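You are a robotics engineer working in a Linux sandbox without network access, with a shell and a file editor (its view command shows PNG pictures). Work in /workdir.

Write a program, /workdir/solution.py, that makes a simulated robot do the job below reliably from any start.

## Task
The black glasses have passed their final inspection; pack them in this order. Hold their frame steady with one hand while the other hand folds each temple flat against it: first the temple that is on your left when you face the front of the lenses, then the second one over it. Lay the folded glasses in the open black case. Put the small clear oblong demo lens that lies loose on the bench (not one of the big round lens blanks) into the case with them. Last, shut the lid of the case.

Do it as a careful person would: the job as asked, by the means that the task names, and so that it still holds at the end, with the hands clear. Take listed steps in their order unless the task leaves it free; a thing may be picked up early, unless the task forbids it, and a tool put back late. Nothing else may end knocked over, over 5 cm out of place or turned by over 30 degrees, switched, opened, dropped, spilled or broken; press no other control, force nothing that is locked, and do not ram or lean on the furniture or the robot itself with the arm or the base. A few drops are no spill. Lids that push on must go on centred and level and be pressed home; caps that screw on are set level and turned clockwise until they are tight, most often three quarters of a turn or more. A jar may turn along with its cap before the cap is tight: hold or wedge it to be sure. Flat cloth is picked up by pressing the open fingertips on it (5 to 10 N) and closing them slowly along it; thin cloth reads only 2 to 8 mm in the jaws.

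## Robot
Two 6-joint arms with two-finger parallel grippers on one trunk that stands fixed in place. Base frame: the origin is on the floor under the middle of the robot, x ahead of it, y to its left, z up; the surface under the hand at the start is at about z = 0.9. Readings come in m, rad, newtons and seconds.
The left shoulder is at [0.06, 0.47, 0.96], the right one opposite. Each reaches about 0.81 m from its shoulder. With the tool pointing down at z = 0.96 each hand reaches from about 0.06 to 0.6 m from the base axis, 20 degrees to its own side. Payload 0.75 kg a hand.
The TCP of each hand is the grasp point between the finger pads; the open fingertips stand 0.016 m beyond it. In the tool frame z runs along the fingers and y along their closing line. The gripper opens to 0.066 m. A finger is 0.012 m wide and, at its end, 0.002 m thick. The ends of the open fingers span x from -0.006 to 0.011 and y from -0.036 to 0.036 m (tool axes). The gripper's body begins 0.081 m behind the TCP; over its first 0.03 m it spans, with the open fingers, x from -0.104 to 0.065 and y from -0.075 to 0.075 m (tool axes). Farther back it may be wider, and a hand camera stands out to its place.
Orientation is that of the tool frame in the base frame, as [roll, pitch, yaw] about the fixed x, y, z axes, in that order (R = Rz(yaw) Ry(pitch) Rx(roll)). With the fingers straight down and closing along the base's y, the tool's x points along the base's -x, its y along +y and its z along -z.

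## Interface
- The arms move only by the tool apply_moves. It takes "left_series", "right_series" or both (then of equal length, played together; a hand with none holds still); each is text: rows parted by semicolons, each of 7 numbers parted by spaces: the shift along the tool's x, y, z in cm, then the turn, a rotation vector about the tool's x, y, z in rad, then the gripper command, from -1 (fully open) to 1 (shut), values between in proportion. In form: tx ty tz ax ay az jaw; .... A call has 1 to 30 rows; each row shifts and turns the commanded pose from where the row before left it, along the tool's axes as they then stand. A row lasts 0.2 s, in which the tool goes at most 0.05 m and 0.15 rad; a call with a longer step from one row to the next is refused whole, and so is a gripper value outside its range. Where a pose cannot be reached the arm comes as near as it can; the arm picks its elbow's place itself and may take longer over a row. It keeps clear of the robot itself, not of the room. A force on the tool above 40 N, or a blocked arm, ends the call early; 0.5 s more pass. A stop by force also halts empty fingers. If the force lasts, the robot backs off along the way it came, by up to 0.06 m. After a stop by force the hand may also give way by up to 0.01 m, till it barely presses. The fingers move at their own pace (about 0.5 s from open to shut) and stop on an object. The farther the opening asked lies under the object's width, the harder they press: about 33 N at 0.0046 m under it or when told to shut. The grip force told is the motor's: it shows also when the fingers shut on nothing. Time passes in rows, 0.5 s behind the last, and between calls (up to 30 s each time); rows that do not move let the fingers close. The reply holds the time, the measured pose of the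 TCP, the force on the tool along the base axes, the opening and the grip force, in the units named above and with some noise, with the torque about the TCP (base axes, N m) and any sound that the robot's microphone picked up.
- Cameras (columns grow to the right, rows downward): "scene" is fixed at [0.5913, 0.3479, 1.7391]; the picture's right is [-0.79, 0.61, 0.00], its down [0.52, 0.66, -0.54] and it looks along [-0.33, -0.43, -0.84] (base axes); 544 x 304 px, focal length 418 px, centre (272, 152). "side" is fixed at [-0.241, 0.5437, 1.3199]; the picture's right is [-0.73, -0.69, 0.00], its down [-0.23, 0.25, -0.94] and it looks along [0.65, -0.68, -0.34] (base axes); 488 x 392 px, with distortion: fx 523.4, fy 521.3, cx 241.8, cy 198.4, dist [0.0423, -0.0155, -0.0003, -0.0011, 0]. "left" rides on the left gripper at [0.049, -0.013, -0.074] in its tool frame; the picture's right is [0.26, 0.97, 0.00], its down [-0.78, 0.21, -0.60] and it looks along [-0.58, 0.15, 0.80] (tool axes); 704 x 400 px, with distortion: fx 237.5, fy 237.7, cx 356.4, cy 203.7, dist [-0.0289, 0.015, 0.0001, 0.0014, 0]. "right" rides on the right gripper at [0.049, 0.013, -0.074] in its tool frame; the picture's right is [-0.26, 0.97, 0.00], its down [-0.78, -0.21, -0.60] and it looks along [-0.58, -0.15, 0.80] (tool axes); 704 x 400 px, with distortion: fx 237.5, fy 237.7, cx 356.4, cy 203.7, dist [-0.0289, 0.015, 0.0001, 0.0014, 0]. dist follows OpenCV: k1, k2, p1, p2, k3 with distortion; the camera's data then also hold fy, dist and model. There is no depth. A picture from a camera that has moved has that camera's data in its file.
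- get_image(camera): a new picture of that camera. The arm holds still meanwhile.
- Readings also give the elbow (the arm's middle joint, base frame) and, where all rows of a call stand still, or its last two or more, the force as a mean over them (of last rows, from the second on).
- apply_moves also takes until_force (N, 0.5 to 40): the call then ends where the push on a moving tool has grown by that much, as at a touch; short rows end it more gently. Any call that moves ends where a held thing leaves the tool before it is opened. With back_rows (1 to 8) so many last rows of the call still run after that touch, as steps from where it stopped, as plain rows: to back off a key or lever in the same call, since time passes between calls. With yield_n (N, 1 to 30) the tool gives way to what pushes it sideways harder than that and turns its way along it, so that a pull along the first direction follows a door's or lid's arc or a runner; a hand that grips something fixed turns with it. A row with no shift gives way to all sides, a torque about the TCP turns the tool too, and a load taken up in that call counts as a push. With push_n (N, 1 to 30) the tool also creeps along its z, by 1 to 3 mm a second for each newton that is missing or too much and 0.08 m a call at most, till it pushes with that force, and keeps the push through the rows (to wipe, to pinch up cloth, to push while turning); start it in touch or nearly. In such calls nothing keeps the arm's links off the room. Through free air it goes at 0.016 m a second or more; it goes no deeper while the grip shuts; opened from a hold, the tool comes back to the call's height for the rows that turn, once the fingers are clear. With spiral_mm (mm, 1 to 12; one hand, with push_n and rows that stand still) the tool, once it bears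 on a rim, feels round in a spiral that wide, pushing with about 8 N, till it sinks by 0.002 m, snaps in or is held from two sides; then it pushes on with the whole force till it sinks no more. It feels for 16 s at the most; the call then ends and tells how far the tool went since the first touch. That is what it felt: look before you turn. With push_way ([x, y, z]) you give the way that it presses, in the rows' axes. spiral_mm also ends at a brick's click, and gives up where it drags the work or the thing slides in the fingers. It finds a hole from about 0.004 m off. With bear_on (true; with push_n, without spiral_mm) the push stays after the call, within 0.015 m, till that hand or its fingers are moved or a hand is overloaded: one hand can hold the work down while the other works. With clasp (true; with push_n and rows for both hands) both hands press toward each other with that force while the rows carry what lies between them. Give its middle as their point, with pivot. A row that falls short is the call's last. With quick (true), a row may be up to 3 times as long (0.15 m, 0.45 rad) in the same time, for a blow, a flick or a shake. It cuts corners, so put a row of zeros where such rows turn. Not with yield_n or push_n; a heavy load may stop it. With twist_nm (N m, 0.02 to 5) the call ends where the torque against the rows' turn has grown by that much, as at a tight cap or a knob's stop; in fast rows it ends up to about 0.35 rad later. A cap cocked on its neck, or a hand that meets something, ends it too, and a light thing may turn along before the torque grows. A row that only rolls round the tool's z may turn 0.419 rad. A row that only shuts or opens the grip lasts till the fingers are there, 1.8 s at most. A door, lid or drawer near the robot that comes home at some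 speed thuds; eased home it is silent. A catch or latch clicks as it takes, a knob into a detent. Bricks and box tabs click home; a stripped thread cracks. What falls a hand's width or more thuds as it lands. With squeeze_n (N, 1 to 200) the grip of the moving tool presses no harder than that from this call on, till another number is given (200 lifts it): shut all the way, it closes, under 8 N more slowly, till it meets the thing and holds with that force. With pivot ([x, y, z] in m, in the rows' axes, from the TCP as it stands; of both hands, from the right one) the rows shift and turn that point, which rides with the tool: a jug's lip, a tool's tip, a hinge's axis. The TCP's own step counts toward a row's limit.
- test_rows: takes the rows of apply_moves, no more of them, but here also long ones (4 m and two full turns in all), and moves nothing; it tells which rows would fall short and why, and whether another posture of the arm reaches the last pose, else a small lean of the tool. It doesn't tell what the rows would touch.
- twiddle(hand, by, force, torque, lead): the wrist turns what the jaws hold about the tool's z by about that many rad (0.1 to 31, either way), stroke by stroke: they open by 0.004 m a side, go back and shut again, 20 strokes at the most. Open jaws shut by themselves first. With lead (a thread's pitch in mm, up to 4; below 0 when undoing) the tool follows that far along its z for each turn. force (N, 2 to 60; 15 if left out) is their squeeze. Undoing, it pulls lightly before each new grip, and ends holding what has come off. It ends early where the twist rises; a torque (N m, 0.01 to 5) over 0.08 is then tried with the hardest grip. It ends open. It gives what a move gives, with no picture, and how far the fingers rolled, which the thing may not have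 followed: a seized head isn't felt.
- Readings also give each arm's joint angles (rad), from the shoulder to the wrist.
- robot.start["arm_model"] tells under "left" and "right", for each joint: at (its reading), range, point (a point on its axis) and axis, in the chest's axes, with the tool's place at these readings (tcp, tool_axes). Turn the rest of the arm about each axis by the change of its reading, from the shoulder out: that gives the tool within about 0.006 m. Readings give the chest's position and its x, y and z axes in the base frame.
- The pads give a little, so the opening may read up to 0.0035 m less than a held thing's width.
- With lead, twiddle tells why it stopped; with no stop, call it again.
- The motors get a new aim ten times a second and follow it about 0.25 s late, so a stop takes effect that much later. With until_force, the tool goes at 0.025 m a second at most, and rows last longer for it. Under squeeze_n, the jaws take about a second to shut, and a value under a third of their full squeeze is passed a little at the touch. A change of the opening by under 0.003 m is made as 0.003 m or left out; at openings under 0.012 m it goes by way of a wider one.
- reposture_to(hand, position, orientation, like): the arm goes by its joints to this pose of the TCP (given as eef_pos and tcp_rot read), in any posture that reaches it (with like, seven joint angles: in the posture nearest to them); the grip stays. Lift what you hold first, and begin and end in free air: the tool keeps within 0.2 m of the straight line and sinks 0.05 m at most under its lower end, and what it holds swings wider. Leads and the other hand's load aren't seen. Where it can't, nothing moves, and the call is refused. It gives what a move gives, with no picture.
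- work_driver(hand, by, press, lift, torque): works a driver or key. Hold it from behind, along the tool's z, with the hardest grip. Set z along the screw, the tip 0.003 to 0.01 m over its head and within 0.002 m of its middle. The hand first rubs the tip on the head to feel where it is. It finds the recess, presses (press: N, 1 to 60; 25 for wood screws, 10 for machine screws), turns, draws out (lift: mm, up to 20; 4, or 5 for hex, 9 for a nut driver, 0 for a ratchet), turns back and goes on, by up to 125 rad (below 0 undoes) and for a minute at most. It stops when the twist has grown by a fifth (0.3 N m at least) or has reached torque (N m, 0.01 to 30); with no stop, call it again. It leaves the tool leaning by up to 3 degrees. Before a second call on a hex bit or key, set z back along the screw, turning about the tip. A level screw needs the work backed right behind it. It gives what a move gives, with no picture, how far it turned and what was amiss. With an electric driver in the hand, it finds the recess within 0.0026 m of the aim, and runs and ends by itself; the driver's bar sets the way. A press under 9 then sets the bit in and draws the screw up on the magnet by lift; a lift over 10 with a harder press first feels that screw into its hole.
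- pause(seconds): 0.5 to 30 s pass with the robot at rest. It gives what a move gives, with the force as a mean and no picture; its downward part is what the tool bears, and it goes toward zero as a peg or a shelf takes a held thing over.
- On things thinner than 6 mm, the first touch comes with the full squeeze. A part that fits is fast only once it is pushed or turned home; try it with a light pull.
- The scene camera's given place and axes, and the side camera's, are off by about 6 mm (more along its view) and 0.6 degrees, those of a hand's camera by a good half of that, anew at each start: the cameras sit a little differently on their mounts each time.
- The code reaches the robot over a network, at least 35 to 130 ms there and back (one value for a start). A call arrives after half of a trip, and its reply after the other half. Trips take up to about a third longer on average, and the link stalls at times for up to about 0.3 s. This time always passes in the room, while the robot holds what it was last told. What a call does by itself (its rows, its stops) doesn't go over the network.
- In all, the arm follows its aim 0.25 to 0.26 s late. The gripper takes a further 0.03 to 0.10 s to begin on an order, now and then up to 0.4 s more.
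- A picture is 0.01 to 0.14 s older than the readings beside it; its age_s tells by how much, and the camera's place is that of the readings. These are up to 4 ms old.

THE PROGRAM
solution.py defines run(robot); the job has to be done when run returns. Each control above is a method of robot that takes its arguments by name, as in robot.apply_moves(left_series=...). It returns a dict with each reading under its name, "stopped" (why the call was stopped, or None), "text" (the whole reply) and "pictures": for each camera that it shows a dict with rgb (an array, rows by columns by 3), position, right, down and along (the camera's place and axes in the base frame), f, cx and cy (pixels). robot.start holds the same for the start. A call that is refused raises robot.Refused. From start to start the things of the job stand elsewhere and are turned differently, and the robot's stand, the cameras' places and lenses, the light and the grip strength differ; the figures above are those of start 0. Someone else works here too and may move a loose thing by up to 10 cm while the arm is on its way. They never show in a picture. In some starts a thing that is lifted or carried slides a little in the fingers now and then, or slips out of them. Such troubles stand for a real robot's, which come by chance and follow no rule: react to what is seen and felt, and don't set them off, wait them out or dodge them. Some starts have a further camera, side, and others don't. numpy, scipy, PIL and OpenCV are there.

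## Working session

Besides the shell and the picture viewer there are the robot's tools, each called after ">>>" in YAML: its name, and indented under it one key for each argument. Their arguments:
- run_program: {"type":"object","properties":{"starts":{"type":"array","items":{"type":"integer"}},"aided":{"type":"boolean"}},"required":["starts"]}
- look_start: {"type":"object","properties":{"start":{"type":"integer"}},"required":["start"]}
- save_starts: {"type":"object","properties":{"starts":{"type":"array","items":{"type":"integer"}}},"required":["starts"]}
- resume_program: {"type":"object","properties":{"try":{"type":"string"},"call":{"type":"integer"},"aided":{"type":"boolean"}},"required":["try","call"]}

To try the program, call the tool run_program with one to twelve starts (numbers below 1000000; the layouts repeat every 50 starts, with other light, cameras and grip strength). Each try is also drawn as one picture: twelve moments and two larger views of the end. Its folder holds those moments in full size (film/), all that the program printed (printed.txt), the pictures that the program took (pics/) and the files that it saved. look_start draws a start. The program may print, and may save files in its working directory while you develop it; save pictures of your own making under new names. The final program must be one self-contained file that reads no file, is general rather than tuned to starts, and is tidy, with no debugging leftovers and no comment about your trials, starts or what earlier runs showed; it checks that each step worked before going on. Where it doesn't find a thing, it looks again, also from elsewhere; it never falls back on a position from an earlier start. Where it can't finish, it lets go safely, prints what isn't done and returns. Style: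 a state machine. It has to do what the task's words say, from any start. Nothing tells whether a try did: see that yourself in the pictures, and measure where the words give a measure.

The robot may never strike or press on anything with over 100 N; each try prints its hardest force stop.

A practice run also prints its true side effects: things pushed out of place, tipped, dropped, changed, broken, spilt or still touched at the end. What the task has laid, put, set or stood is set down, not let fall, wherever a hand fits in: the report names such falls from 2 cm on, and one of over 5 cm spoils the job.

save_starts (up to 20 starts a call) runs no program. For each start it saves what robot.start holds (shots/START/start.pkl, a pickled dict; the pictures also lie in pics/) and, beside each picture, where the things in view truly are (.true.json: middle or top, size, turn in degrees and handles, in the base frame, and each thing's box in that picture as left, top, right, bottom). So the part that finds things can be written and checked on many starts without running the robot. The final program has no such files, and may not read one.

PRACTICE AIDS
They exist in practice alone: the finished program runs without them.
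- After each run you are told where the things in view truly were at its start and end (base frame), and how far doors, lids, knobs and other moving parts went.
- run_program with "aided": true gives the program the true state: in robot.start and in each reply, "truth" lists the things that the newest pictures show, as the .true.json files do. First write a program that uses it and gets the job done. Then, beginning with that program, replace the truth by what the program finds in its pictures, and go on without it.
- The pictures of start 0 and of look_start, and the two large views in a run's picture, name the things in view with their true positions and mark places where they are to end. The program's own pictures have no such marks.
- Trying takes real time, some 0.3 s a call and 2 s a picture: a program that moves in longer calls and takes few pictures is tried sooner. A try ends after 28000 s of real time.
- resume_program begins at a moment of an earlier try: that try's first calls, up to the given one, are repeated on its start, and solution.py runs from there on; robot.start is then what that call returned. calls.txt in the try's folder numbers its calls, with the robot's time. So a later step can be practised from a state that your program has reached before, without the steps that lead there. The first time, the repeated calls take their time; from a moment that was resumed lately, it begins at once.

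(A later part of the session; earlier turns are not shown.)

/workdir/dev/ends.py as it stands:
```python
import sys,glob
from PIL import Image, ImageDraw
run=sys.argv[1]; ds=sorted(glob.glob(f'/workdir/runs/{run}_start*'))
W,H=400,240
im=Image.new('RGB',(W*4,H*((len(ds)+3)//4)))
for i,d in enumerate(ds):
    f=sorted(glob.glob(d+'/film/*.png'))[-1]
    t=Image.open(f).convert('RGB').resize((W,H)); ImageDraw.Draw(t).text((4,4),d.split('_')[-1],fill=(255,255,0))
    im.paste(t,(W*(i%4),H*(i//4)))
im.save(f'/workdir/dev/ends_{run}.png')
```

>>> run_program:
  starts: [4047,4049,5100,5151,5202,5253,5304,5355,5406,5457,5508,5559]

```text
start 4047: the program ran to its end; ended at 362 s after 186 calls; force stops 0; side effects: none; picture: runs/058_start4047/film.png
truly, at the start (base frame, m): glasses middle [0.394, -0.002, 0.918], turned -106.0 degrees; left temple middle [0.482, 0.045, 0.907], turned to 0.0 degrees (shut 0.0, open 89.0); right temple middle [0.442, -0.089, 0.907], turned to 0.0 degrees (shut 0.0, open 89.0); black glasses case top [0.33, 0.129, 0.903], turned -5.0 degrees; demo lens middle [0.443, -0.229, 0.902], turned 137.0 degrees; glasses case middle [0.33, 0.131, 0.915], turned -5.0 degrees; black case lid middle [0.337, 0.206, 0.946], turned to 138.0 degrees (shut 0.0, open 138.0); spray button middle [0.57, 0.064, 0.982], slid to -0.0 (shut 0.0, open 0.005); lens envelope middle [0.547, -0.12, 0.9], turned -91.0 degrees; lens envelope middle [0.548, -0.028, 0.9], turned -92.0 degrees; lens spray middle [0.57, 0.064, 0.938], turned -90.0 degrees; lid middle [0.656, 0.0, 1.037], turned -82.0 degrees; rinse bottle middle [0.656, 0.0, 0.97], turned -82.0 degrees; precision screwdriver middle [0.609, 0.022, 0.904], turned -29.0 degrees
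truly, at the end (base frame, m): glasses middle [0.326, 0.114, 0.921], turned -6.0 degrees; left temple middle [0.325, 0.125, 0.91], turned to 89.0 degrees (shut 0.0, open 89.0); right temple middle [0.33, 0.129, 0.91], turned to 85.2 degrees (shut 0.0, open 89.0); black glasses case top [0.329, 0.123, 0.903], turned -5.0 degrees; demo lens middle [0.33, 0.141, 0.911], turned -1.0 degrees; glasses case middle [0.329, 0.125, 0.915], turned -5.0 degrees; black case lid middle [0.329, 0.124, 0.944], turned to 0.2 degrees (shut 0.0, open 138.0); order card middle [0.541, -0.517, 1.148], turned -89.0 degrees; lens cloth middle [0.362, -0.625, 0.901], its own corners [[0.35, -0.551, 0.903], [0.298, -0.665, 0.902], [0.373, -0.697, 0.903], [0.423, -0.584, 0.9]], 97% lying open; used lens block middle [0.434, -0.655, 0.904], turned -90.0 degrees; lens envelope middle [0.547, -0.12, 0.9], turned -91.0 degrees
truly, parts that move: left temple turns from 0 (shut) to 89 (open) degrees: 0 at the start, 0 to 89 on the way, 89 at the end; right temple turns from 0 (shut) to 89 (open) degrees: 0 at the start, 0 to 85.2 on the way, 85.2 at the end; black case lid turns from 0 (shut) to 138 (open) degrees: 138 at the start, 0.2 to 138 on the way, 0.2 at the end; spray button slides from 0 (shut) to 5 (open) mm: -0 at the start, -0 to -0 on the way, -0 at the end; pliers handle turns from 0 (shut) to 30 (open) degrees: 0 at the start, 0 to 0 on the way, 0 at the end
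TAKE_LENS: lost track of the demo lens: seen elsewhere
The glasses and the lens are packed, and the case is shut.

start 4049: the program ran to its end; ended at 328 s after 179 calls; force stops 0; side effects: none; picture: runs/058_start4049/film.png
truly, at the start (base frame, m): glasses middle [0.369, 0.016, 0.918], turned -94.0 degrees; left temple middle [0.444, 0.081, 0.907], turned to 0.0 degrees (shut 0.0, open 89.0); right temple middle [0.435, -0.058, 0.907], turned to 0.0 degrees (shut 0.0, open 89.0); black glasses case top [0.397, 0.199, 0.903], turned 15.0 degrees; demo lens middle [0.427, -0.142, 0.902], turned 177.0 degrees; glasses case middle [0.397, 0.201, 0.915], turned 15.0 degrees; black case lid middle [0.376, 0.274, 0.946], turned to 138.0 degrees (shut 0.0, open 138.0); order card middle [0.591, -0.467, 1.148], turned -89.0 degrees; lens cloth middle [0.412, -0.575, 0.901], its own corners [[0.4, -0.501, 0.903], [0.348, -0.615, 0.902], [0.423, -0.647, 0.903], [0.473, -0.534, 0.9]], 97% lying open; used lens block middle [0.484, -0.605, 0.904], turned -90.0 degrees; spray button middle [0.62, 0.114, 0.982], slid to -0.0 (shut 0.0, open 0.005); lens spray middle [0.62, 0.114, 0.938], turned -90.0 degrees; lens envelope middle [0.598, 0.022, 0.9], turned -92.0 degrees; lid middle [0.706, 0.05, 1.037], turned -82.0 degrees
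truly, at the end (base frame, m): glasses middle [0.395, 0.182, 0.921], turned 15.0 degrees; left temple middle [0.39, 0.191, 0.91], turned to 89.0 degrees (shut 0.0, open 89.0); right temple middle [0.393, 0.196, 0.91], turned to 85.2 degrees (shut 0.0, open 89.0); black glasses case top [0.396, 0.193, 0.903], turned 15.0 degrees; demo lens middle [0.39, 0.209, 0.91], turned -163.0 degrees; glasses case middle [0.396, 0.194, 0.915], turned 15.0 degrees; black case lid middle [0.396, 0.194, 0.944], turned to 0.2 degrees (shut 0.0, open 138.0); lens cloth middle [0.412, -0.575, 0.901], its own corners [[0.4, -0.501, 0.903], [0.348, -0.615, 0.902], [0.423, -0.647, 0.903], [0.473, -0.534, 0.9]], 97% lying open; order card middle [0.591, -0.467, 1.148], turned -89.0 degrees; used lens block middle [0.484, -0.605, 0.904], turned -90.0 degrees; paper towel middle [0.517, 0.641, 0.902], its own corners [[0.433, 0.753, 0.904], [0.424, 0.535, 0.901], [0.6, 0.527, 0.9], [0.61, 0.746, 0.9]], 100% lying open
truly, parts that move: left temple turns from 0 (shut) to 89 (open) degrees: 0 at the start, 0 to 89 on the way, 89 at the end; right temple turns from 0 (shut) to 89 (open) degrees: 0 at the start, 0 to 85.2 on the way, 85.2 at the end; black case lid turns from 0 (shut) to 138 (open) degrees: 138 at the start, 0.2 to 138 on the way, 0.2 at the end; spray button slides from 0 (shut) to 5 (open) mm: -0 at the start, -0 to -0 on the way, -0 at the end; pliers handle turns from 0 (shut) to 30 (open) degrees: 0 at the start, 0 to 0 on the way, 0 at the end
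The glasses and the lens are packed, and the case is shut.

start 5100: the program ran to its end; ended at 361 s after 205 calls; force stops 0; side effects: none; picture: runs/058_start5100/film.png
truly, at the start (base frame, m): glasses middle [0.298, -0.034, 0.918], turned -123.0 degrees; left temple middle [0.396, -0.014, 0.907], turned to 0.0 degrees (shut 0.0, open 89.0); right temple middle [0.32, -0.131, 0.907], turned to 0.0 degrees (shut 0.0, open 89.0); black glasses case top [0.423, 0.155, 0.903], turned 46.0 degrees; demo lens middle [0.364, -0.273, 0.902], turned -154.0 degrees; glasses case middle [0.422, 0.156, 0.915], turned 46.0 degrees; black case lid middle [0.368, 0.209, 0.946], turned to 138.0 degrees (shut 0.0, open 138.0); spray button middle [0.57, 0.064, 0.982], slid to -0.0 (shut 0.0, open 0.005); lens spray middle [0.57, 0.064, 0.938], turned -90.0 degrees; lens envelope middle [0.547, -0.12, 0.9], turned -92.0 degrees; lens envelope middle [0.548, -0.028, 0.9], turned -92.0 degrees; lid middle [0.656, 0.0, 1.037], turned -82.0 degrees; precision screwdriver middle [0.609, 0.022, 0.904], turned -29.0 degrees; rinse bottle middle [0.656, 0.0, 0.97], turned -82.0 degrees
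truly, at the end (base frame, m): glasses middle [0.43, 0.176, 0.921], turned -128.0 degrees; left temple middle [0.439, 0.171, 0.91], turned to 89.0 degrees (shut 0.0, open 89.0); right temple middle [0.44, 0.165, 0.91], turned to 85.2 degrees (shut 0.0, open 89.0); black glasses case top [0.438, 0.161, 0.903], turned 53.0 degrees; demo lens middle [0.447, 0.151, 0.91], turned -125.0 degrees; glasses case middle [0.437, 0.162, 0.915], turned 53.0 degrees; black case lid middle [0.437, 0.162, 0.944], turned to 0.2 degrees (shut 0.0, open 138.0); lens cloth middle [0.362, -0.625, 0.901], its own corners [[0.35, -0.551, 0.903], [0.298, -0.665, 0.902], [0.373, -0.697, 0.903], [0.422, -0.584, 0.9]], 97% lying open; order card middle [0.541, -0.517, 1.148], turned -89.0 degrees; paper towel middle [0.467, 0.59, 0.902], its own corners [[0.383, 0.703, 0.904], [0.374, 0.485, 0.901], [0.551, 0.477, 0.9], [0.56, 0.696, 0.9]], 100% lying open; used lens block middle [0.434, -0.655, 0.904], turned -90.0 degrees; lens envelope middle [0.547, -0.12, 0.9], turned -92.0 degrees; spray button middle [0.57, 0.064, 0.982], slid to -0.0 (shut 0.0, open 0.005)
truly, parts that move: left temple turns from 0 (shut) to 89 (open) degrees: 0 at the start, 0 to 89 on the way, 89 at the end; right temple turns from 0 (shut) to 89 (open) degrees: 0 at the start, 0 to 85.3 on the way, 85.2 at the end; black case lid turns from 0 (shut) to 138 (open) degrees: 138 at the start, 0.2 to 138 on the way, 0.2 at the end; spray button slides from 0 (shut) to 5 (open) mm: -0 at the start, -0 to -0 on the way, -0 at the end; pliers handle turns from 0 (shut) to 30 (open) degrees: 0 at the start, 0 to 0 on the way, 0 at the end; edger window slides from 0 (shut) to 200 (open) mm: -0 at the start, -0 to -0 on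 the way, -0 at the end
FOLD_FIRST: a move was cut short: stopped in row 12 (left hand): the held thing left the tool; the commanded pose is now the measured one
RECOVER: lost track of the glasses: slipped out of the fingers
TAKE_LENS: the left hand is held up
The glasses and the lens are packed, and the case is shut.

start 5151: the program ran to its end; ended at 354 s after 204 calls; force stops 0; side effects: none; picture: runs/058_start5151/film.png
truly, at the start (base frame, m): glasses middle [0.39, -0.067, 0.918], turned -120.0 degrees; left temple middle [0.487, -0.042, 0.907], turned to 0.0 degrees (shut 0.0, open 89.0); right temple middle [0.417, -0.163, 0.907], turned to 0.0 degrees (shut 0.0, open 89.0); black glasses case top [0.469, 0.257, 0.903], turned 142.0 degrees; demo lens middle [0.471, -0.276, 0.902], turned -161.0 degrees; glasses case middle [0.468, 0.256, 0.915], turned 142.0 degrees; black case lid middle [0.422, 0.196, 0.946], turned to 138.0 degrees (shut 0.0, open 138.0); lens cloth middle [0.462, -0.575, 0.901], its own corners [[0.45, -0.501, 0.903], [0.398, -0.615, 0.902], [0.473, -0.647, 0.903], [0.523, -0.534, 0.9]], 97% lying open; order card middle [0.641, -0.467, 1.148], turned -89.0 degrees; used lens block middle [0.534, -0.605, 0.904], turned -90.0 degrees; spray button middle [0.67, 0.114, 0.982], slid to -0.0 (shut 0.0, open 0.005); lens spray middle [0.67, 0.114, 0.938], turned -90.0 degrees
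truly, at the end (base frame, m): glasses middle [0.475, 0.266, 0.921], turned 140.0 degrees; left temple middle [0.47, 0.257, 0.91], turned to 89.0 degrees (shut 0.0, open 89.0); right temple middle [0.464, 0.256, 0.91], turned to 85.2 degrees (shut 0.0, open 89.0); black glasses case top [0.471, 0.259, 0.903], turned 142.0 degrees; demo lens middle [0.46, 0.245, 0.911], turned 141.0 degrees; glasses case middle [0.47, 0.257, 0.915], turned 142.0 degrees; black case lid middle [0.47, 0.258, 0.944], turned to 0.2 degrees (shut 0.0, open 138.0); lens cloth middle [0.462, -0.575, 0.901], its own corners [[0.45, -0.501, 0.903], [0.398, -0.615, 0.902], [0.473, -0.647, 0.903], [0.523, -0.534, 0.9]], 97% lying open; order card middle [0.641, -0.467, 1.148], turned -89.0 degrees
truly, parts that move: left temple turns from 0 (shut) to 89 (open) degrees: 0 at the start, 0 to 89 on the way, 89 at the end; right temple turns from 0 (shut) to 89 (open) degrees: 0 at the start, 0 to 85.2 on the way, 85.2 at the end; black case lid turns from 0 (shut) to 138 (open) degrees: 138 at the start, 0.2 to 138 on the way, 0.2 at the end; spray button slides from 0 (shut) to 5 (open) mm: -0 at the start, -0 to -0 on the way, -0 at the end; pliers handle turns from 0 (shut) to 30 (open) degrees: 0 at the start, 0 to 0 on the way, 0 at the end; edger window slides from 0 (shut) to 200 (open) mm: -0 at the start, -0 to -0 on the way, -0 at the end
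The glasses and the lens are packed, and the case is shut.

start 5202: the program ran to its end; ended at 326 s after 177 calls; force stops 0; side effects: none; picture: runs/058_start5202/film.png
truly, at the start (base frame, m): glasses middle [0.389, -0.043, 0.918], turned 88.0 degrees; left temple middle [0.315, -0.11, 0.907], turned to 0.0 degrees (shut 0.0, open 89.0); right temple middle [0.32, 0.029, 0.907], turned to 0.0 degrees (shut 0.0, open 89.0); black glasses case top [0.454, 0.134, 0.903], turned 48.0 degrees; demo lens middle [0.346, -0.166, 0.902], turned 147.0 degrees; glasses case middle [0.453, 0.135, 0.915], turned 48.0 degrees; black case lid middle [0.396, 0.185, 0.946], turned to 138.0 degrees (shut 0.0, open 138.0); spray button middle [0.57, 0.114, 0.982], slid to -0.0 (shut 0.0, open 0.005); lens spray middle [0.57, 0.114, 0.938], turned -90.0 degrees; lens envelope middle [0.547, -0.07, 0.9], turned -91.0 degrees; lens envelope middle [0.548, 0.022, 0.9], turned -92.0 degrees; lid middle [0.656, 0.05, 1.037], turned -82.0 degrees; precision screwdriver middle [0.609, 0.072, 0.904], turned -29.0 degrees; rinse bottle middle [0.656, 0.05, 0.97], turned -82.0 degrees
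truly, at the end (base frame, m): glasses middle [0.442, 0.146, 0.921], turned -132.0 degrees; left temple middle [0.452, 0.141, 0.91], turned to 89.0 degrees (shut 0.0, open 89.0); right temple middle [0.452, 0.135, 0.91], turned to 85.2 degrees (shut 0.0, open 89.0); black glasses case top [0.451, 0.136, 0.903], turned 48.0 degrees; demo lens middle [0.46, 0.126, 0.911], turned -130.0 degrees; glasses case middle [0.45, 0.137, 0.915], turned 48.0 degrees; black case lid middle [0.451, 0.137, 0.944], turned to 0.2 degrees (shut 0.0, open 138.0); lens cloth middle [0.362, -0.575, 0.901], its own corners [[0.35, -0.501, 0.903], [0.298, -0.615, 0.902], [0.373, -0.647, 0.903], [0.423, -0.534, 0.9]], 97% lying open; order card middle [0.541, -0.467, 1.148], turned -89.0 degrees; paper towel middle [0.467, 0.641, 0.902], its own corners [[0.383, 0.753, 0.904], [0.374, 0.535, 0.901], [0.55, 0.527, 0.9], [0.56, 0.746, 0.9]], 100% lying open; spray button middle [0.57, 0.114, 0.982], slid to -0.0 (shut 0.0, open 0.005); lens spray middle [0.57, 0.114, 0.938], turned -90.0 degrees
truly, parts that move: left temple turns from 0 (shut) to 89 (open) degrees: 0 at the start, 0 to 89 on the way, 89 at the end; right temple turns from 0 (shut) to 89 (open) degrees: 0 at the start, 0 to 85.2 on the way, 85.2 at the end; black case lid turns from 0 (shut) to 138 (open) degrees: 138 at the start, 0.2 to 138 on the way, 0.2 at the end; spray button slides from 0 (shut) to 5 (open) mm: -0 at the start, -0 to -0 on the way, -0 at the end; pliers handle turns from 0 (shut) to 30 (open) degrees: 0 at the start, 0 to 0 on the way, 0 at the end
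The glasses and the lens are packed, and the case is shut.

start 5253: the program ran to its end; ended at 317 s after 170 calls; force stops 0; side effects: none; picture: runs/058_start5253/film.png
truly, at the start (base frame, m): glasses middle [0.335, -0.118, 0.918], turned -91.0 degrees; left temple middle [0.407, -0.049, 0.907], turned to 0.0 degrees (shut 0.0, open 89.0); right temple middle [0.405, -0.189, 0.907], turned to 0.0 degrees (shut 0.0, open 89.0); black glasses case top [0.357, 0.168, 0.903], turned 47.0 degrees; demo lens middle [0.354, -0.31, 0.902], turned -144.0 degrees; glasses case middle [0.356, 0.169, 0.915], turned 47.0 degrees; black case lid middle [0.3, 0.221, 0.946], turned to 138.0 degrees (shut 0.0, open 138.0); paper towel middle [0.467, 0.54, 0.902], its own corners [[0.383, 0.653, 0.904], [0.374, 0.435, 0.901], [0.551, 0.427, 0.9], [0.56, 0.646, 0.9]], 100% lying open; edger window middle [0.621, 0.547, 1.207], slid to -0.0 (shut 0.0, open 0.2); lens envelope middle [0.547, -0.17, 0.9], turned -92.0 degrees; spray button middle [0.57, 0.014, 0.982], slid to -0.0 (shut 0.0, open 0.005); lens envelope middle [0.548, -0.078, 0.9], turned -92.0 degrees; lid middle [0.656, -0.05, 1.037], turned -82.0 degrees; lens spray middle [0.57, 0.014, 0.938], turned -90.0 degrees; rinse bottle middle [0.656, -0.05, 0.97], turned -82.0 degrees; precision screwdriver middle [0.609, -0.028, 0.904], turned -29.0 degrees
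truly, at the end (base frame, m): glasses middle [0.365, 0.162, 0.921], turned 47.0 degrees; left temple middle [0.355, 0.168, 0.91], turned to 88.8 degrees (shut 0.0, open 89.0); right temple middle [0.355, 0.175, 0.91], turned to 84.5 degrees (shut 0.0, open 89.0); black glasses case top [0.357, 0.168, 0.903], turned 48.0 degrees; demo lens middle [0.343, 0.18, 0.911], turned 49.0 degrees; glasses case middle [0.356, 0.169, 0.915], turned 48.0 degrees; black case lid middle [0.357, 0.169, 0.944], turned to 0.2 degrees (shut 0.0, open 138.0); paper towel middle [0.467, 0.54, 0.902], its own corners [[0.383, 0.653, 0.904], [0.374, 0.435, 0.901], [0.551, 0.427, 0.9], [0.56, 0.646, 0.9]], 100% lying open; order card middle [0.541, -0.567, 1.148], turned -89.0 degrees; lens cloth middle [0.362, -0.675, 0.901], its own corners [[0.35, -0.601, 0.903], [0.298, -0.715, 0.902], [0.373, -0.747, 0.903], [0.422, -0.634, 0.9]], 97% lying open; lens envelope middle [0.547, -0.17, 0.9], turned -92.0 degrees; edger window middle [0.621, 0.547, 1.207], slid to -0.0 (shut 0.0, open 0.2)
truly, parts that move: left temple turns from 0 (shut) to 89 (open) degrees: 0 at the start, 0 to 89 on the way, 88.8 at the end; right temple turns from 0 (shut) to 89 (open) degrees: 0 at the start, 0 to 85.2 on the way, 84.5 at the end; black case lid turns from 0 (shut) to 138 (open) degrees: 138 at the start, 0.2 to 138 on the way, 0.2 at the end; edger window slides from 0 (shut) to 200 (open) mm: -0 at the start, -0 to -0 on the way, -0 at the end; spray button slides from 0 (shut) to 5 (open) mm: -0 at the start, -0 to -0 on the way, -0 at the end; pliers handle turns from 0 (shut) to 30 (open) degrees: 0 at the start, 0 to 0 on the way, 0 at the end
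The glasses and the lens are packed, and the case is shut.

start 5304: the program ran to its end; ended at 317 s after 167 calls; force stops 0; side effects: none; picture: runs/058_start5304/film.png
truly, at the start (base frame, m): glasses middle [0.364, -0.103, 0.918], turned -48.0 degrees; left temple middle [0.37, -0.004, 0.907], turned to 0.0 degrees (shut 0.0, open 89.0); right temple middle [0.464, -0.108, 0.907], turned to 0.0 degrees (shut 0.0, open 89.0); black glasses case top [0.39, 0.138, 0.903], turned -89.0 degrees; demo lens middle [0.427, -0.267, 0.902], turned -18.0 degrees; glasses case middle [0.392, 0.138, 0.915], turned -89.0 degrees; black case lid middle [0.467, 0.139, 0.946], turned to 138.0 degrees (shut 0.0, open 138.0); spray button middle [0.62, 0.064, 0.982], slid to -0.0 (shut 0.0, open 0.005); lens spray middle [0.62, 0.064, 0.938], turned -90.0 degrees; lens envelope middle [0.597, -0.12, 0.9], turned -92.0 degrees; lens envelope middle [0.598, -0.028, 0.9], turned -92.0 degrees
truly, at the end (base frame, m): glasses middle [0.4, 0.135, 0.921], turned 84.0 degrees; left temple middle [0.39, 0.134, 0.91], turned to 89.0 degrees (shut 0.0, open 89.0); right temple middle [0.386, 0.139, 0.91], turned to 85.2 degrees (shut 0.0, open 89.0); black glasses case top [0.39, 0.137, 0.903], turned -90.0 degrees; demo lens middle [0.376, 0.138, 0.911], turned 89.0 degrees; glasses case middle [0.391, 0.137, 0.915], turned -90.0 degrees; black case lid middle [0.391, 0.137, 0.944], turned to 0.2 degrees (shut 0.0, open 138.0); lens cloth middle [0.412, -0.625, 0.901], its own corners [[0.4, -0.551, 0.903], [0.348, -0.665, 0.902], [0.423, -0.697, 0.903], [0.472, -0.584, 0.9]], 97% lying open; order card middle [0.591, -0.517, 1.148], turned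 -89.0 degrees; paper towel middle [0.517, 0.59, 0.902], its own corners [[0.433, 0.703, 0.904], [0.424, 0.485, 0.901], [0.601, 0.477, 0.9], [0.61, 0.696, 0.9]], 100% lying open; used lens block middle [0.484, -0.655, 0.904], turned -90.0 degrees
truly, parts that move: left temple turns from 0 (shut) to 89 (open) degrees: 0 at the start, 0 to 89 on the way, 89 at the end; right temple turns from 0 (shut) to 89 (open) degrees: 0 at the start, 0 to 85.2 on the way, 85.2 at the end; black case lid turns from 0 (shut) to 138 (open) degrees: 138 at the start, 0.2 to 138 on the way, 0.2 at the end; spray button slides from 0 (shut) to 5 (open) mm: -0 at the start, -0 to -0 on the way, -0 at the end; pliers handle turns from 0 (shut) to 30 (open) degrees: 0 at the start, 0 to 0 on the way, 0 at the end
The glasses and the lens are packed, and the case is shut.

start 5355: the program ran to its end; ended at 358 s after 176 calls; force stops 0; side effects: none; picture: runs/058_start5355/film.png
truly, at the start (base frame, m): glasses middle [0.31, -0.116, 0.918], turned -70.0 degrees; left temple middle [0.353, -0.026, 0.907], turned to 0.0 degrees (shut 0.0, open 89.0); right temple middle [0.401, -0.158, 0.907], turned to 0.0 degrees (shut 0.0, open 89.0); black glasses case top [0.408, 0.18, 0.903], turned -152.0 degrees; demo lens middle [0.355, -0.231, 0.902], turned 30.0 degrees; glasses case middle [0.409, 0.179, 0.915], turned -152.0 degrees; black case lid middle [0.445, 0.112, 0.946], turned to 138.0 degrees (shut 0.0, open 138.0); spray button middle [0.57, 0.014, 0.982], slid to -0.0 (shut 0.0, open 0.005); lens envelope middle [0.548, -0.078, 0.9], turned -92.0 degrees; lens envelope middle [0.547, -0.17, 0.9], turned -92.0 degrees; lens spray middle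 [0.57, 0.014, 0.938], turned -90.0 degrees; lid middle [0.656, -0.05, 1.037], turned -82.0 degrees; precision screwdriver middle [0.609, -0.028, 0.904], turned -29.0 degrees; rinse bottle middle [0.656, -0.05, 0.97], turned -82.0 degrees
truly, at the end (base frame, m): glasses middle [0.41, 0.177, 0.921], turned 30.0 degrees; left temple middle [0.404, 0.185, 0.91], turned to 89.0 degrees (shut 0.0, open 89.0); right temple middle [0.405, 0.191, 0.91], turned to 85.2 degrees (shut 0.0, open 89.0); black glasses case top [0.403, 0.189, 0.903], turned -152.0 degrees; demo lens middle [0.395, 0.2, 0.911], turned -146.0 degrees; glasses case middle [0.404, 0.188, 0.915], turned -152.0 degrees; black case lid middle [0.403, 0.189, 0.944], turned to -0.0 degrees (shut 0.0, open 138.0); order card middle [0.541, -0.567, 1.148], turned -89.0 degrees; lens cloth middle [0.362, -0.675, 0.901], its own corners [[0.35, -0.601, 0.903], [0.298, -0.715, 0.902], [0.373, -0.747, 0.903], [0.422, -0.634, 0.9]], 97% lying open; lens envelope middle [0.547, -0.17, 0.9], turned -92.0 degrees; used lens block middle [0.434, -0.705, 0.904], turned -90.0 degrees; backing strip middle [0.634, -0.296, 0.9], turned -94.0 degrees
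truly, parts that move: left temple turns from 0 (shut) to 89 (open) degrees: 0 at the start, 0 to 89 on the way, 89 at the end; right temple turns from 0 (shut) to 89 (open) degrees: 0 at the start, 0 to 85.2 on the way, 85.2 at the end; black case lid turns from 0 (shut) to 138 (open) degrees: 138 at the start, -0 to 138 on the way, -0 at the end; spray button slides from 0 (shut) to 5 (open) mm: -0 at the start, -0 to -0 on the way, -0 at the end; pliers handle turns from 0 (shut) to 30 (open) degrees: 0 at the start, 0 to 0 on the way, 0 at the end
The glasses and the lens are packed, and the case is shut.

start 5406: the program ran to its end; ended at 380 s after 199 calls; force stops 0; side effects: none; picture: runs/058_start5406/film.png
truly, at the start (base frame, m): glasses middle [0.352, -0.039, 0.918], turned -81.0 degrees; left temple middle [0.412, 0.041, 0.907], turned to 0.0 degrees (shut 0.0, open 89.0); right temple middle [0.433, -0.098, 0.907], turned to 0.0 degrees (shut 0.0, open 89.0); black glasses case top [0.36, 0.207, 0.903], turned 129.0 degrees; demo lens middle [0.427, -0.152, 0.902], turned -2.0 degrees; glasses case middle [0.359, 0.206, 0.915], turned 129.0 degrees; black case lid middle [0.3, 0.159, 0.946], turned to 138.0 degrees (shut 0.0, open 138.0); lens cloth middle [0.412, -0.525, 0.901], its own corners [[0.4, -0.451, 0.903], [0.348, -0.565, 0.902], [0.423, -0.597, 0.903], [0.473, -0.484, 0.9]], 97% lying open; order card middle [0.591, -0.417, 1.148], turned -89.0 degrees; used lens block middle [0.484, -0.555, 0.904], turned -90.0 degrees; spray button middle [0.62, 0.164, 0.982], slid to -0.0 (shut 0.0, open 0.005); lens spray middle [0.62, 0.164, 0.938], turned -90.0 degrees; lens envelope middle [0.598, 0.072, 0.9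], turned -92.0 degrees
truly, at the end (base frame, m): glasses middle [0.371, 0.212, 0.921], turned 127.0 degrees; left temple middle [0.364, 0.204, 0.91], turned to 89.0 degrees (shut 0.0, open 89.0); right temple middle [0.358, 0.205, 0.91], turned to 85.2 degrees (shut 0.0, open 89.0); black glasses case top [0.363, 0.207, 0.903], turned 128.0 degrees; demo lens middle [0.35, 0.194, 0.91], turned -51.0 degrees; glasses case middle [0.362, 0.206, 0.915], turned 128.0 degrees; black case lid middle [0.363, 0.206, 0.944], turned to 0.2 degrees (shut 0.0, open 138.0); lens cloth middle [0.412, -0.525, 0.901], its own corners [[0.4, -0.451, 0.903], [0.348, -0.565, 0.902], [0.423, -0.597, 0.903], [0.473, -0.484, 0.9]], 97% lying open; order card middle [0.591, -0.417, 1.148], turned -89.0 degrees
truly, parts that move: left temple turns from 0 (shut) to 89 (open) degrees: 0 at the start, 0 to 89 on the way, 89 at the end; right temple turns from 0 (shut) to 89 (open) degrees: 0 at the start, 0 to 85.2 on the way, 85.2 at the end; black case lid turns from 0 (shut) to 138 (open) degrees: 138 at the start, 0.2 to 138 on the way, 0.2 at the end; spray button slides from 0 (shut) to 5 (open) mm: -0 at the start, -0 to -0 on the way, -0 at the end; pliers handle turns from 0 (shut) to 30 (open) degrees: 0 at the start, 0 to 0 on the way, 0 at the end
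TAKE_GLASSES: a move was cut short: stopped in row 4 (left hand): the held thing left the tool; the commanded pose is now the measured one
RECOVER: lost track of the glasses: slipped out of the fingers
The glasses and the lens are packed, and the case is shut.

start 5457: the program ran to its end; ended at 345 s after 189 calls; force stops 0; side effects: none; picture: runs/058_start5457/film.png
truly, at the start (base frame, m): glasses middle [0.32, -0.087, 0.918], turned -46.0 degrees; left temple middle [0.322, 0.013, 0.907], turned to 0.0 degrees (shut 0.0, open 89.0); right temple middle [0.42, -0.088, 0.907], turned to 0.0 degrees (shut 0.0, open 89.0); black glasses case top [0.442, 0.153, 0.903], turned -171.0 degrees; demo lens middle [0.366, -0.296, 0.902], turned -163.0 degrees; glasses case middle [0.442, 0.151, 0.915], turned -171.0 degrees; black case lid middle [0.454, 0.077, 0.946], turned to 138.0 degrees (shut 0.0, open 138.0); spray button middle [0.57, 0.014, 0.982], slid to -0.0 (shut 0.0, open 0.005); lens spray middle [0.57, 0.014, 0.938], turned -90.0 degrees; lens envelope middle [0.547, -0.17, 0.9], turned -92.0 degrees; lens envelope middle [0.548, -0.078, 0.9], turned -92.0 degrees; lid middle [0.656, -0.05, 1.037], turned -82.0 degrees; precision screwdriver middle [0.609, -0.028, 0.904], turned -29.0 degrees
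truly, at the end (base frame, m): glasses middle [0.443, 0.14, 0.921], turned 8.0 degrees; left temple middle [0.439, 0.151, 0.91], turned to 89.0 degrees (shut 0.0, open 89.0); right temple middle [0.443, 0.156, 0.91], turned to 85.2 degrees (shut 0.0, open 89.0); black glasses case top [0.441, 0.153, 0.903], turned -171.0 degrees; demo lens middle [0.436, 0.166, 0.911], turned 9.0 degrees; glasses case middle [0.441, 0.152, 0.915], turned -171.0 degrees; black case lid middle [0.441, 0.152, 0.944], turned to 0.2 degrees (shut 0.0, open 138.0); paper towel middle [0.467, 0.54, 0.902], its own corners [[0.383, 0.653, 0.904], [0.374, 0.435, 0.901], [0.551, 0.427, 0.9], [0.56, 0.646, 0.9]], 100% lying open; order card middle [0.541, -0.567, 1.148], turned -89.0 degrees; lens cloth middle [0.362, -0.675, 0.901], its own corners [[0.35, -0.601, 0.903], [0.298, -0.715, 0.902], [0.373, -0.747, 0.903], [0.422, -0.634, 0.9]], 97% lying open; lens envelope middle [0.547, -0.17, 0.9], turned -92.0 degrees; edger window middle [0.621, 0.547, 1.207], slid to -0.0 (shut 0.0, open 0.2); backing strip middle [0.634, -0.296, 0.9], turned -94.0 degrees
truly, parts that move: left temple turns from 0 (shut) to 89 (open) degrees: 0 at the start, 0 to 89 on the way, 89 at the end; right temple turns from 0 (shut) to 89 (open) degrees: 0 at the start, 0 to 85.2 on the way, 85.2 at the end; black case lid turns from 0 (shut) to 138 (open) degrees: 138 at the start, 0.2 to 138 on the way, 0.2 at the end; spray button slides from 0 (shut) to 5 (open) mm: -0 at the start, -0 to -0 on the way, -0 at the end; pliers handle turns from 0 (shut) to 30 (open) degrees: 0 at the start, 0 to 0 on the way, 0 at the end; edger window slides from 0 (shut) to 200 (open) mm: -0 at the start, -0 to -0 on the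 way, -0 at the end
The glasses and the lens are packed, and the case is shut.

start 5508: the program ran to its end; ended at 336 s after 178 calls; force stops 0; side effects: none; picture: runs/058_start5508/film.png
truly, at the start (base frame, m): glasses middle [0.331, -0.002, 0.918], turned -102.0 degrees; left temple middle [0.415, 0.051, 0.907], turned to 0.0 degrees (shut 0.0, open 89.0); right temple middle [0.386, -0.085, 0.907], turned to 0.0 degrees (shut 0.0, open 89.0); black glasses case top [0.389, 0.248, 0.903], turned 169.0 degrees; demo lens middle [0.383, -0.188, 0.902], turned -50.0 degrees; glasses case middle [0.389, 0.246, 0.915], turned 169.0 degrees; black case lid middle [0.374, 0.172, 0.946], turned to 138.0 degrees (shut 0.0, open 138.0); order card middle [0.541, -0.467, 1.148], turned -89.0 degrees; lens cloth middle [0.362, -0.575, 0.901], its own corners [[0.35, -0.501, 0.903], [0.298, -0.615, 0.902], [0.373, -0.647, 0.903], [0.423, -0.534, 0.9]], 97% lying open; used lens block middle [0.434, -0.605, 0.904], turned -90.0 degrees; spray button middle [0.57, 0.114, 0.982], slid to -0.0 (shut 0.0, open 0.005); lens spray middle [0.57, 0.114, 0.938], turned -90.0 degrees; lens envelope middle [0.548, 0.022, 0.9], turned -92.0 degrees; lid middle [0.656, 0.05, 1.037], turned -82.0 degrees; precision screwdriver middle [0.609, 0.072, 0.904], turned -29.0 degrees; rinse bottle middle [0.656, 0.05, 0.97], turned -82.0 degrees
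truly, at the end (base frame, m): glasses middle [0.389, 0.255, 0.921], turned 168.0 degrees; left temple middle [0.388, 0.244, 0.91], turned to 89.0 degrees (shut 0.0, open 89.0); right temple middle [0.383, 0.241, 0.91], turned to 85.2 degrees (shut 0.0, open 89.0); black glasses case top [0.39, 0.246, 0.903], turned 168.0 degrees; demo lens middle [0.386, 0.229, 0.911], turned 169.0 degrees; glasses case middle [0.389, 0.245, 0.915], turned 168.0 degrees; black case lid middle [0.389, 0.245, 0.944], turned to 0.2 degrees (shut 0.0, open 138.0); lens cloth middle [0.362, -0.575, 0.901], its own corners [[0.35, -0.501, 0.903], [0.298, -0.615, 0.902], [0.373, -0.647, 0.903], [0.423, -0.534, 0.9]], 97% lying open; order card middle [0.541, -0.467, 1.148], turned -89.0 degrees; used lens block middle [0.434, -0.605, 0.904], turned -90.0 degrees; paper towel middle [0.467, 0.641, 0.902], its own corners [[0.383, 0.753, 0.904], [0.374, 0.535, 0.901], [0.55, 0.527, 0.9], [0.56, 0.746, 0.9]], 100% lying open; spray button middle [0.57, 0.114, 0.982], slid to -0.0 (shut 0.0, open 0.005); lens spray middle [0.57, 0.114, 0.938], turned -90.0 degrees
truly, parts that move: left temple turns from 0 (shut) to 89 (open) degrees: 0 at the start, 0 to 89 on the way, 89 at the end; right temple turns from 0 (shut) to 89 (open) degrees: 0 at the start, 0 to 85.2 on the way, 85.2 at the end; black case lid turns from 0 (shut) to 138 (open) degrees: 138 at the start, 0.2 to 138 on the way, 0.2 at the end; spray button slides from 0 (shut) to 5 (open) mm: -0 at the start, -0 to -0 on the way, -0 at the end; pliers handle turns from 0 (shut) to 30 (open) degrees: 0 at the start, 0 to 0 on the way, 0 at the end
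The glasses and the lens are packed, and the case is shut.

start 5559: the program ran to its end; ended at 437 s after 244 calls; force stops 0; side effects: none; picture: runs/058_start5559/film.png
truly, at the start (base frame, m): glasses middle [0.321, -0.02, 0.918], turned -77.0 degrees; left temple middle [0.375, 0.064, 0.907], turned to 0.0 degrees (shut 0.0, open 89.0); right temple middle [0.406, -0.073, 0.907], turned to 0.0 degrees (shut 0.0, open 89.0); black glasses case top [0.431, 0.261, 0.903], turned 68.0 degrees; demo lens middle [0.428, -0.222, 0.902], turned -41.0 degrees; glasses case middle [0.43, 0.262, 0.915], turned 68.0 degrees; black case lid middle [0.359, 0.29, 0.946], turned to 138.0 degrees (shut 0.0, open 138.0); lens cloth middle [0.412, -0.525, 0.901], its own corners [[0.4, -0.451, 0.903], [0.348, -0.565, 0.902], [0.423, -0.597, 0.903], [0.473, -0.484, 0.9]], 97% lying open; order card middle [0.591, -0.417, 1.148], turned -89.0 degrees; used lens block middle [0.484, -0.555, 0.904], turned -90.0 degrees; spray button middle [0.62, 0.164, 0.982], slid to -0.0 (shut 0.0, open 0.005); lens spray middle [0.62, 0.164, 0.938], turned -90.0 degrees; lens envelope middle [0.598, 0.072, 0.9], turned -92.0 degrees; lid middle [0.706, 0.1, 1.037], turned -82.0 degrees; lens envelope middle [0.597, -0.02, 0.9], turned -91.0 degrees
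truly, at the end (base frame, m): glasses middle [0.443, 0.265, 0.921], turned 68.0 degrees; left temple middle [0.432, 0.268, 0.91], turned to 89.0 degrees (shut 0.0, open 89.0); right temple middle [0.43, 0.273, 0.91], turned to 85.2 degrees (shut 0.0, open 89.0); black glasses case top [0.434, 0.268, 0.903], turned 70.0 degrees; demo lens middle [0.417, 0.277, 0.91], turned 70.0 degrees; glasses case middle [0.432, 0.269, 0.915], turned 70.0 degrees; black case lid middle [0.433, 0.269, 0.944], turned to 0.2 degrees (shut 0.0, open 138.0); lens cloth middle [0.412, -0.525, 0.901], its own corners [[0.4, -0.451, 0.903], [0.348, -0.565, 0.902], [0.423, -0.597, 0.903], [0.473, -0.484, 0.9]], 97% lying open; order card middle [0.591, -0.417, 1.148], turned -89.0 degrees; used lens block middle [0.484, -0.555, 0.904], turned -90.0 degrees; spray button middle [0.62, 0.164, 0.982], slid to -0.0 (shut 0.0, open 0.005)
truly, parts that move: left temple turns from 0 (shut) to 89 (open) degrees: 0 at the start, 0 to 89 on the way, 89 at the end; right temple turns from 0 (shut) to 89 (open) degrees: 0 at the start, 0 to 85.2 on the way, 85.2 at the end; black case lid turns from 0 (shut) to 138 (open) degrees: 138 at the start, 0.2 to 138 on the way, 0.2 at the end; spray button slides from 0 (shut) to 5 (open) mm: -0 at the start, -0 to -0 on the way, -0 at the end; pliers handle turns from 0 (shut) to 30 (open) degrees: 0 at the start, 0 to 0 on the way, 0 at the end
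FOLD_FIRST: a move was cut short: stopped in row 7 (left hand): the held thing left the tool; the commanded pose is now the measured one
RECOVER: lost track of the glasses: slipped out of the fingers
TAKE_LENS: lost track of the demo lens: seen elsewhere
TAKE_LENS: the grip has missed: the fingers stopped 0 mm apart
TAKE_LENS: lost track of the demo lens: seen elsewhere
The glasses and the lens are packed, and the case is shut.
```

```bash
cd /workdir; python3 dev/ends.py 058; for d in runs/057_* runs/058_*; do cmp -s $d/solution.py solution.py || echo "differs: $d"; done
echo "tries: $(ls -d runs/057_* runs/058_* | wc -l)"
for k in "glasses: slipped" "demo lens: slipped" "slipped" "grip has missed" "held up" "does not lie flat" "turned in the fingers" "Not "; do echo "$k: $(grep -l "$k" runs/05[78]_*/printed.txt | sed 's/.*start//;s/\/.*//' | tr '\n' ' ')"; done
grep -n -E "open\(|pickle|np\.load|imread|imwrite|truth|import os|sleep" solution.py
```

```text
tries: 24
glasses: slipped: 4038 4039 4040 5100 5406 5559 
demo lens: slipped: 4045 
slipped: 4038 4039 4040 4045 5100 5406 5559 
grip has missed: 4042 5559 
held up: 4041 5100 
does not lie flat: 4040 
turned in the fingers: 4042 
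Not : 
```

View /workdir/dev/ends_058.png

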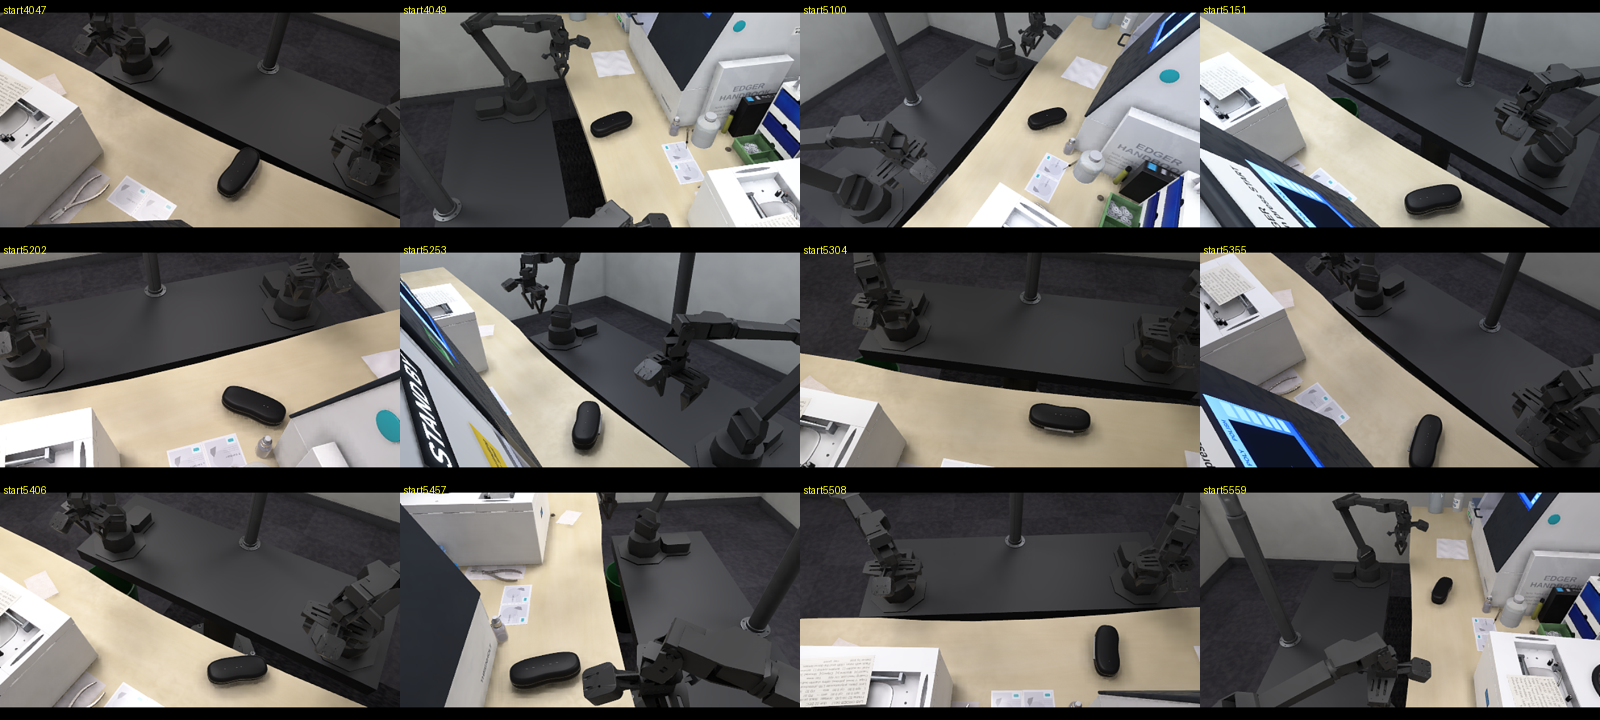

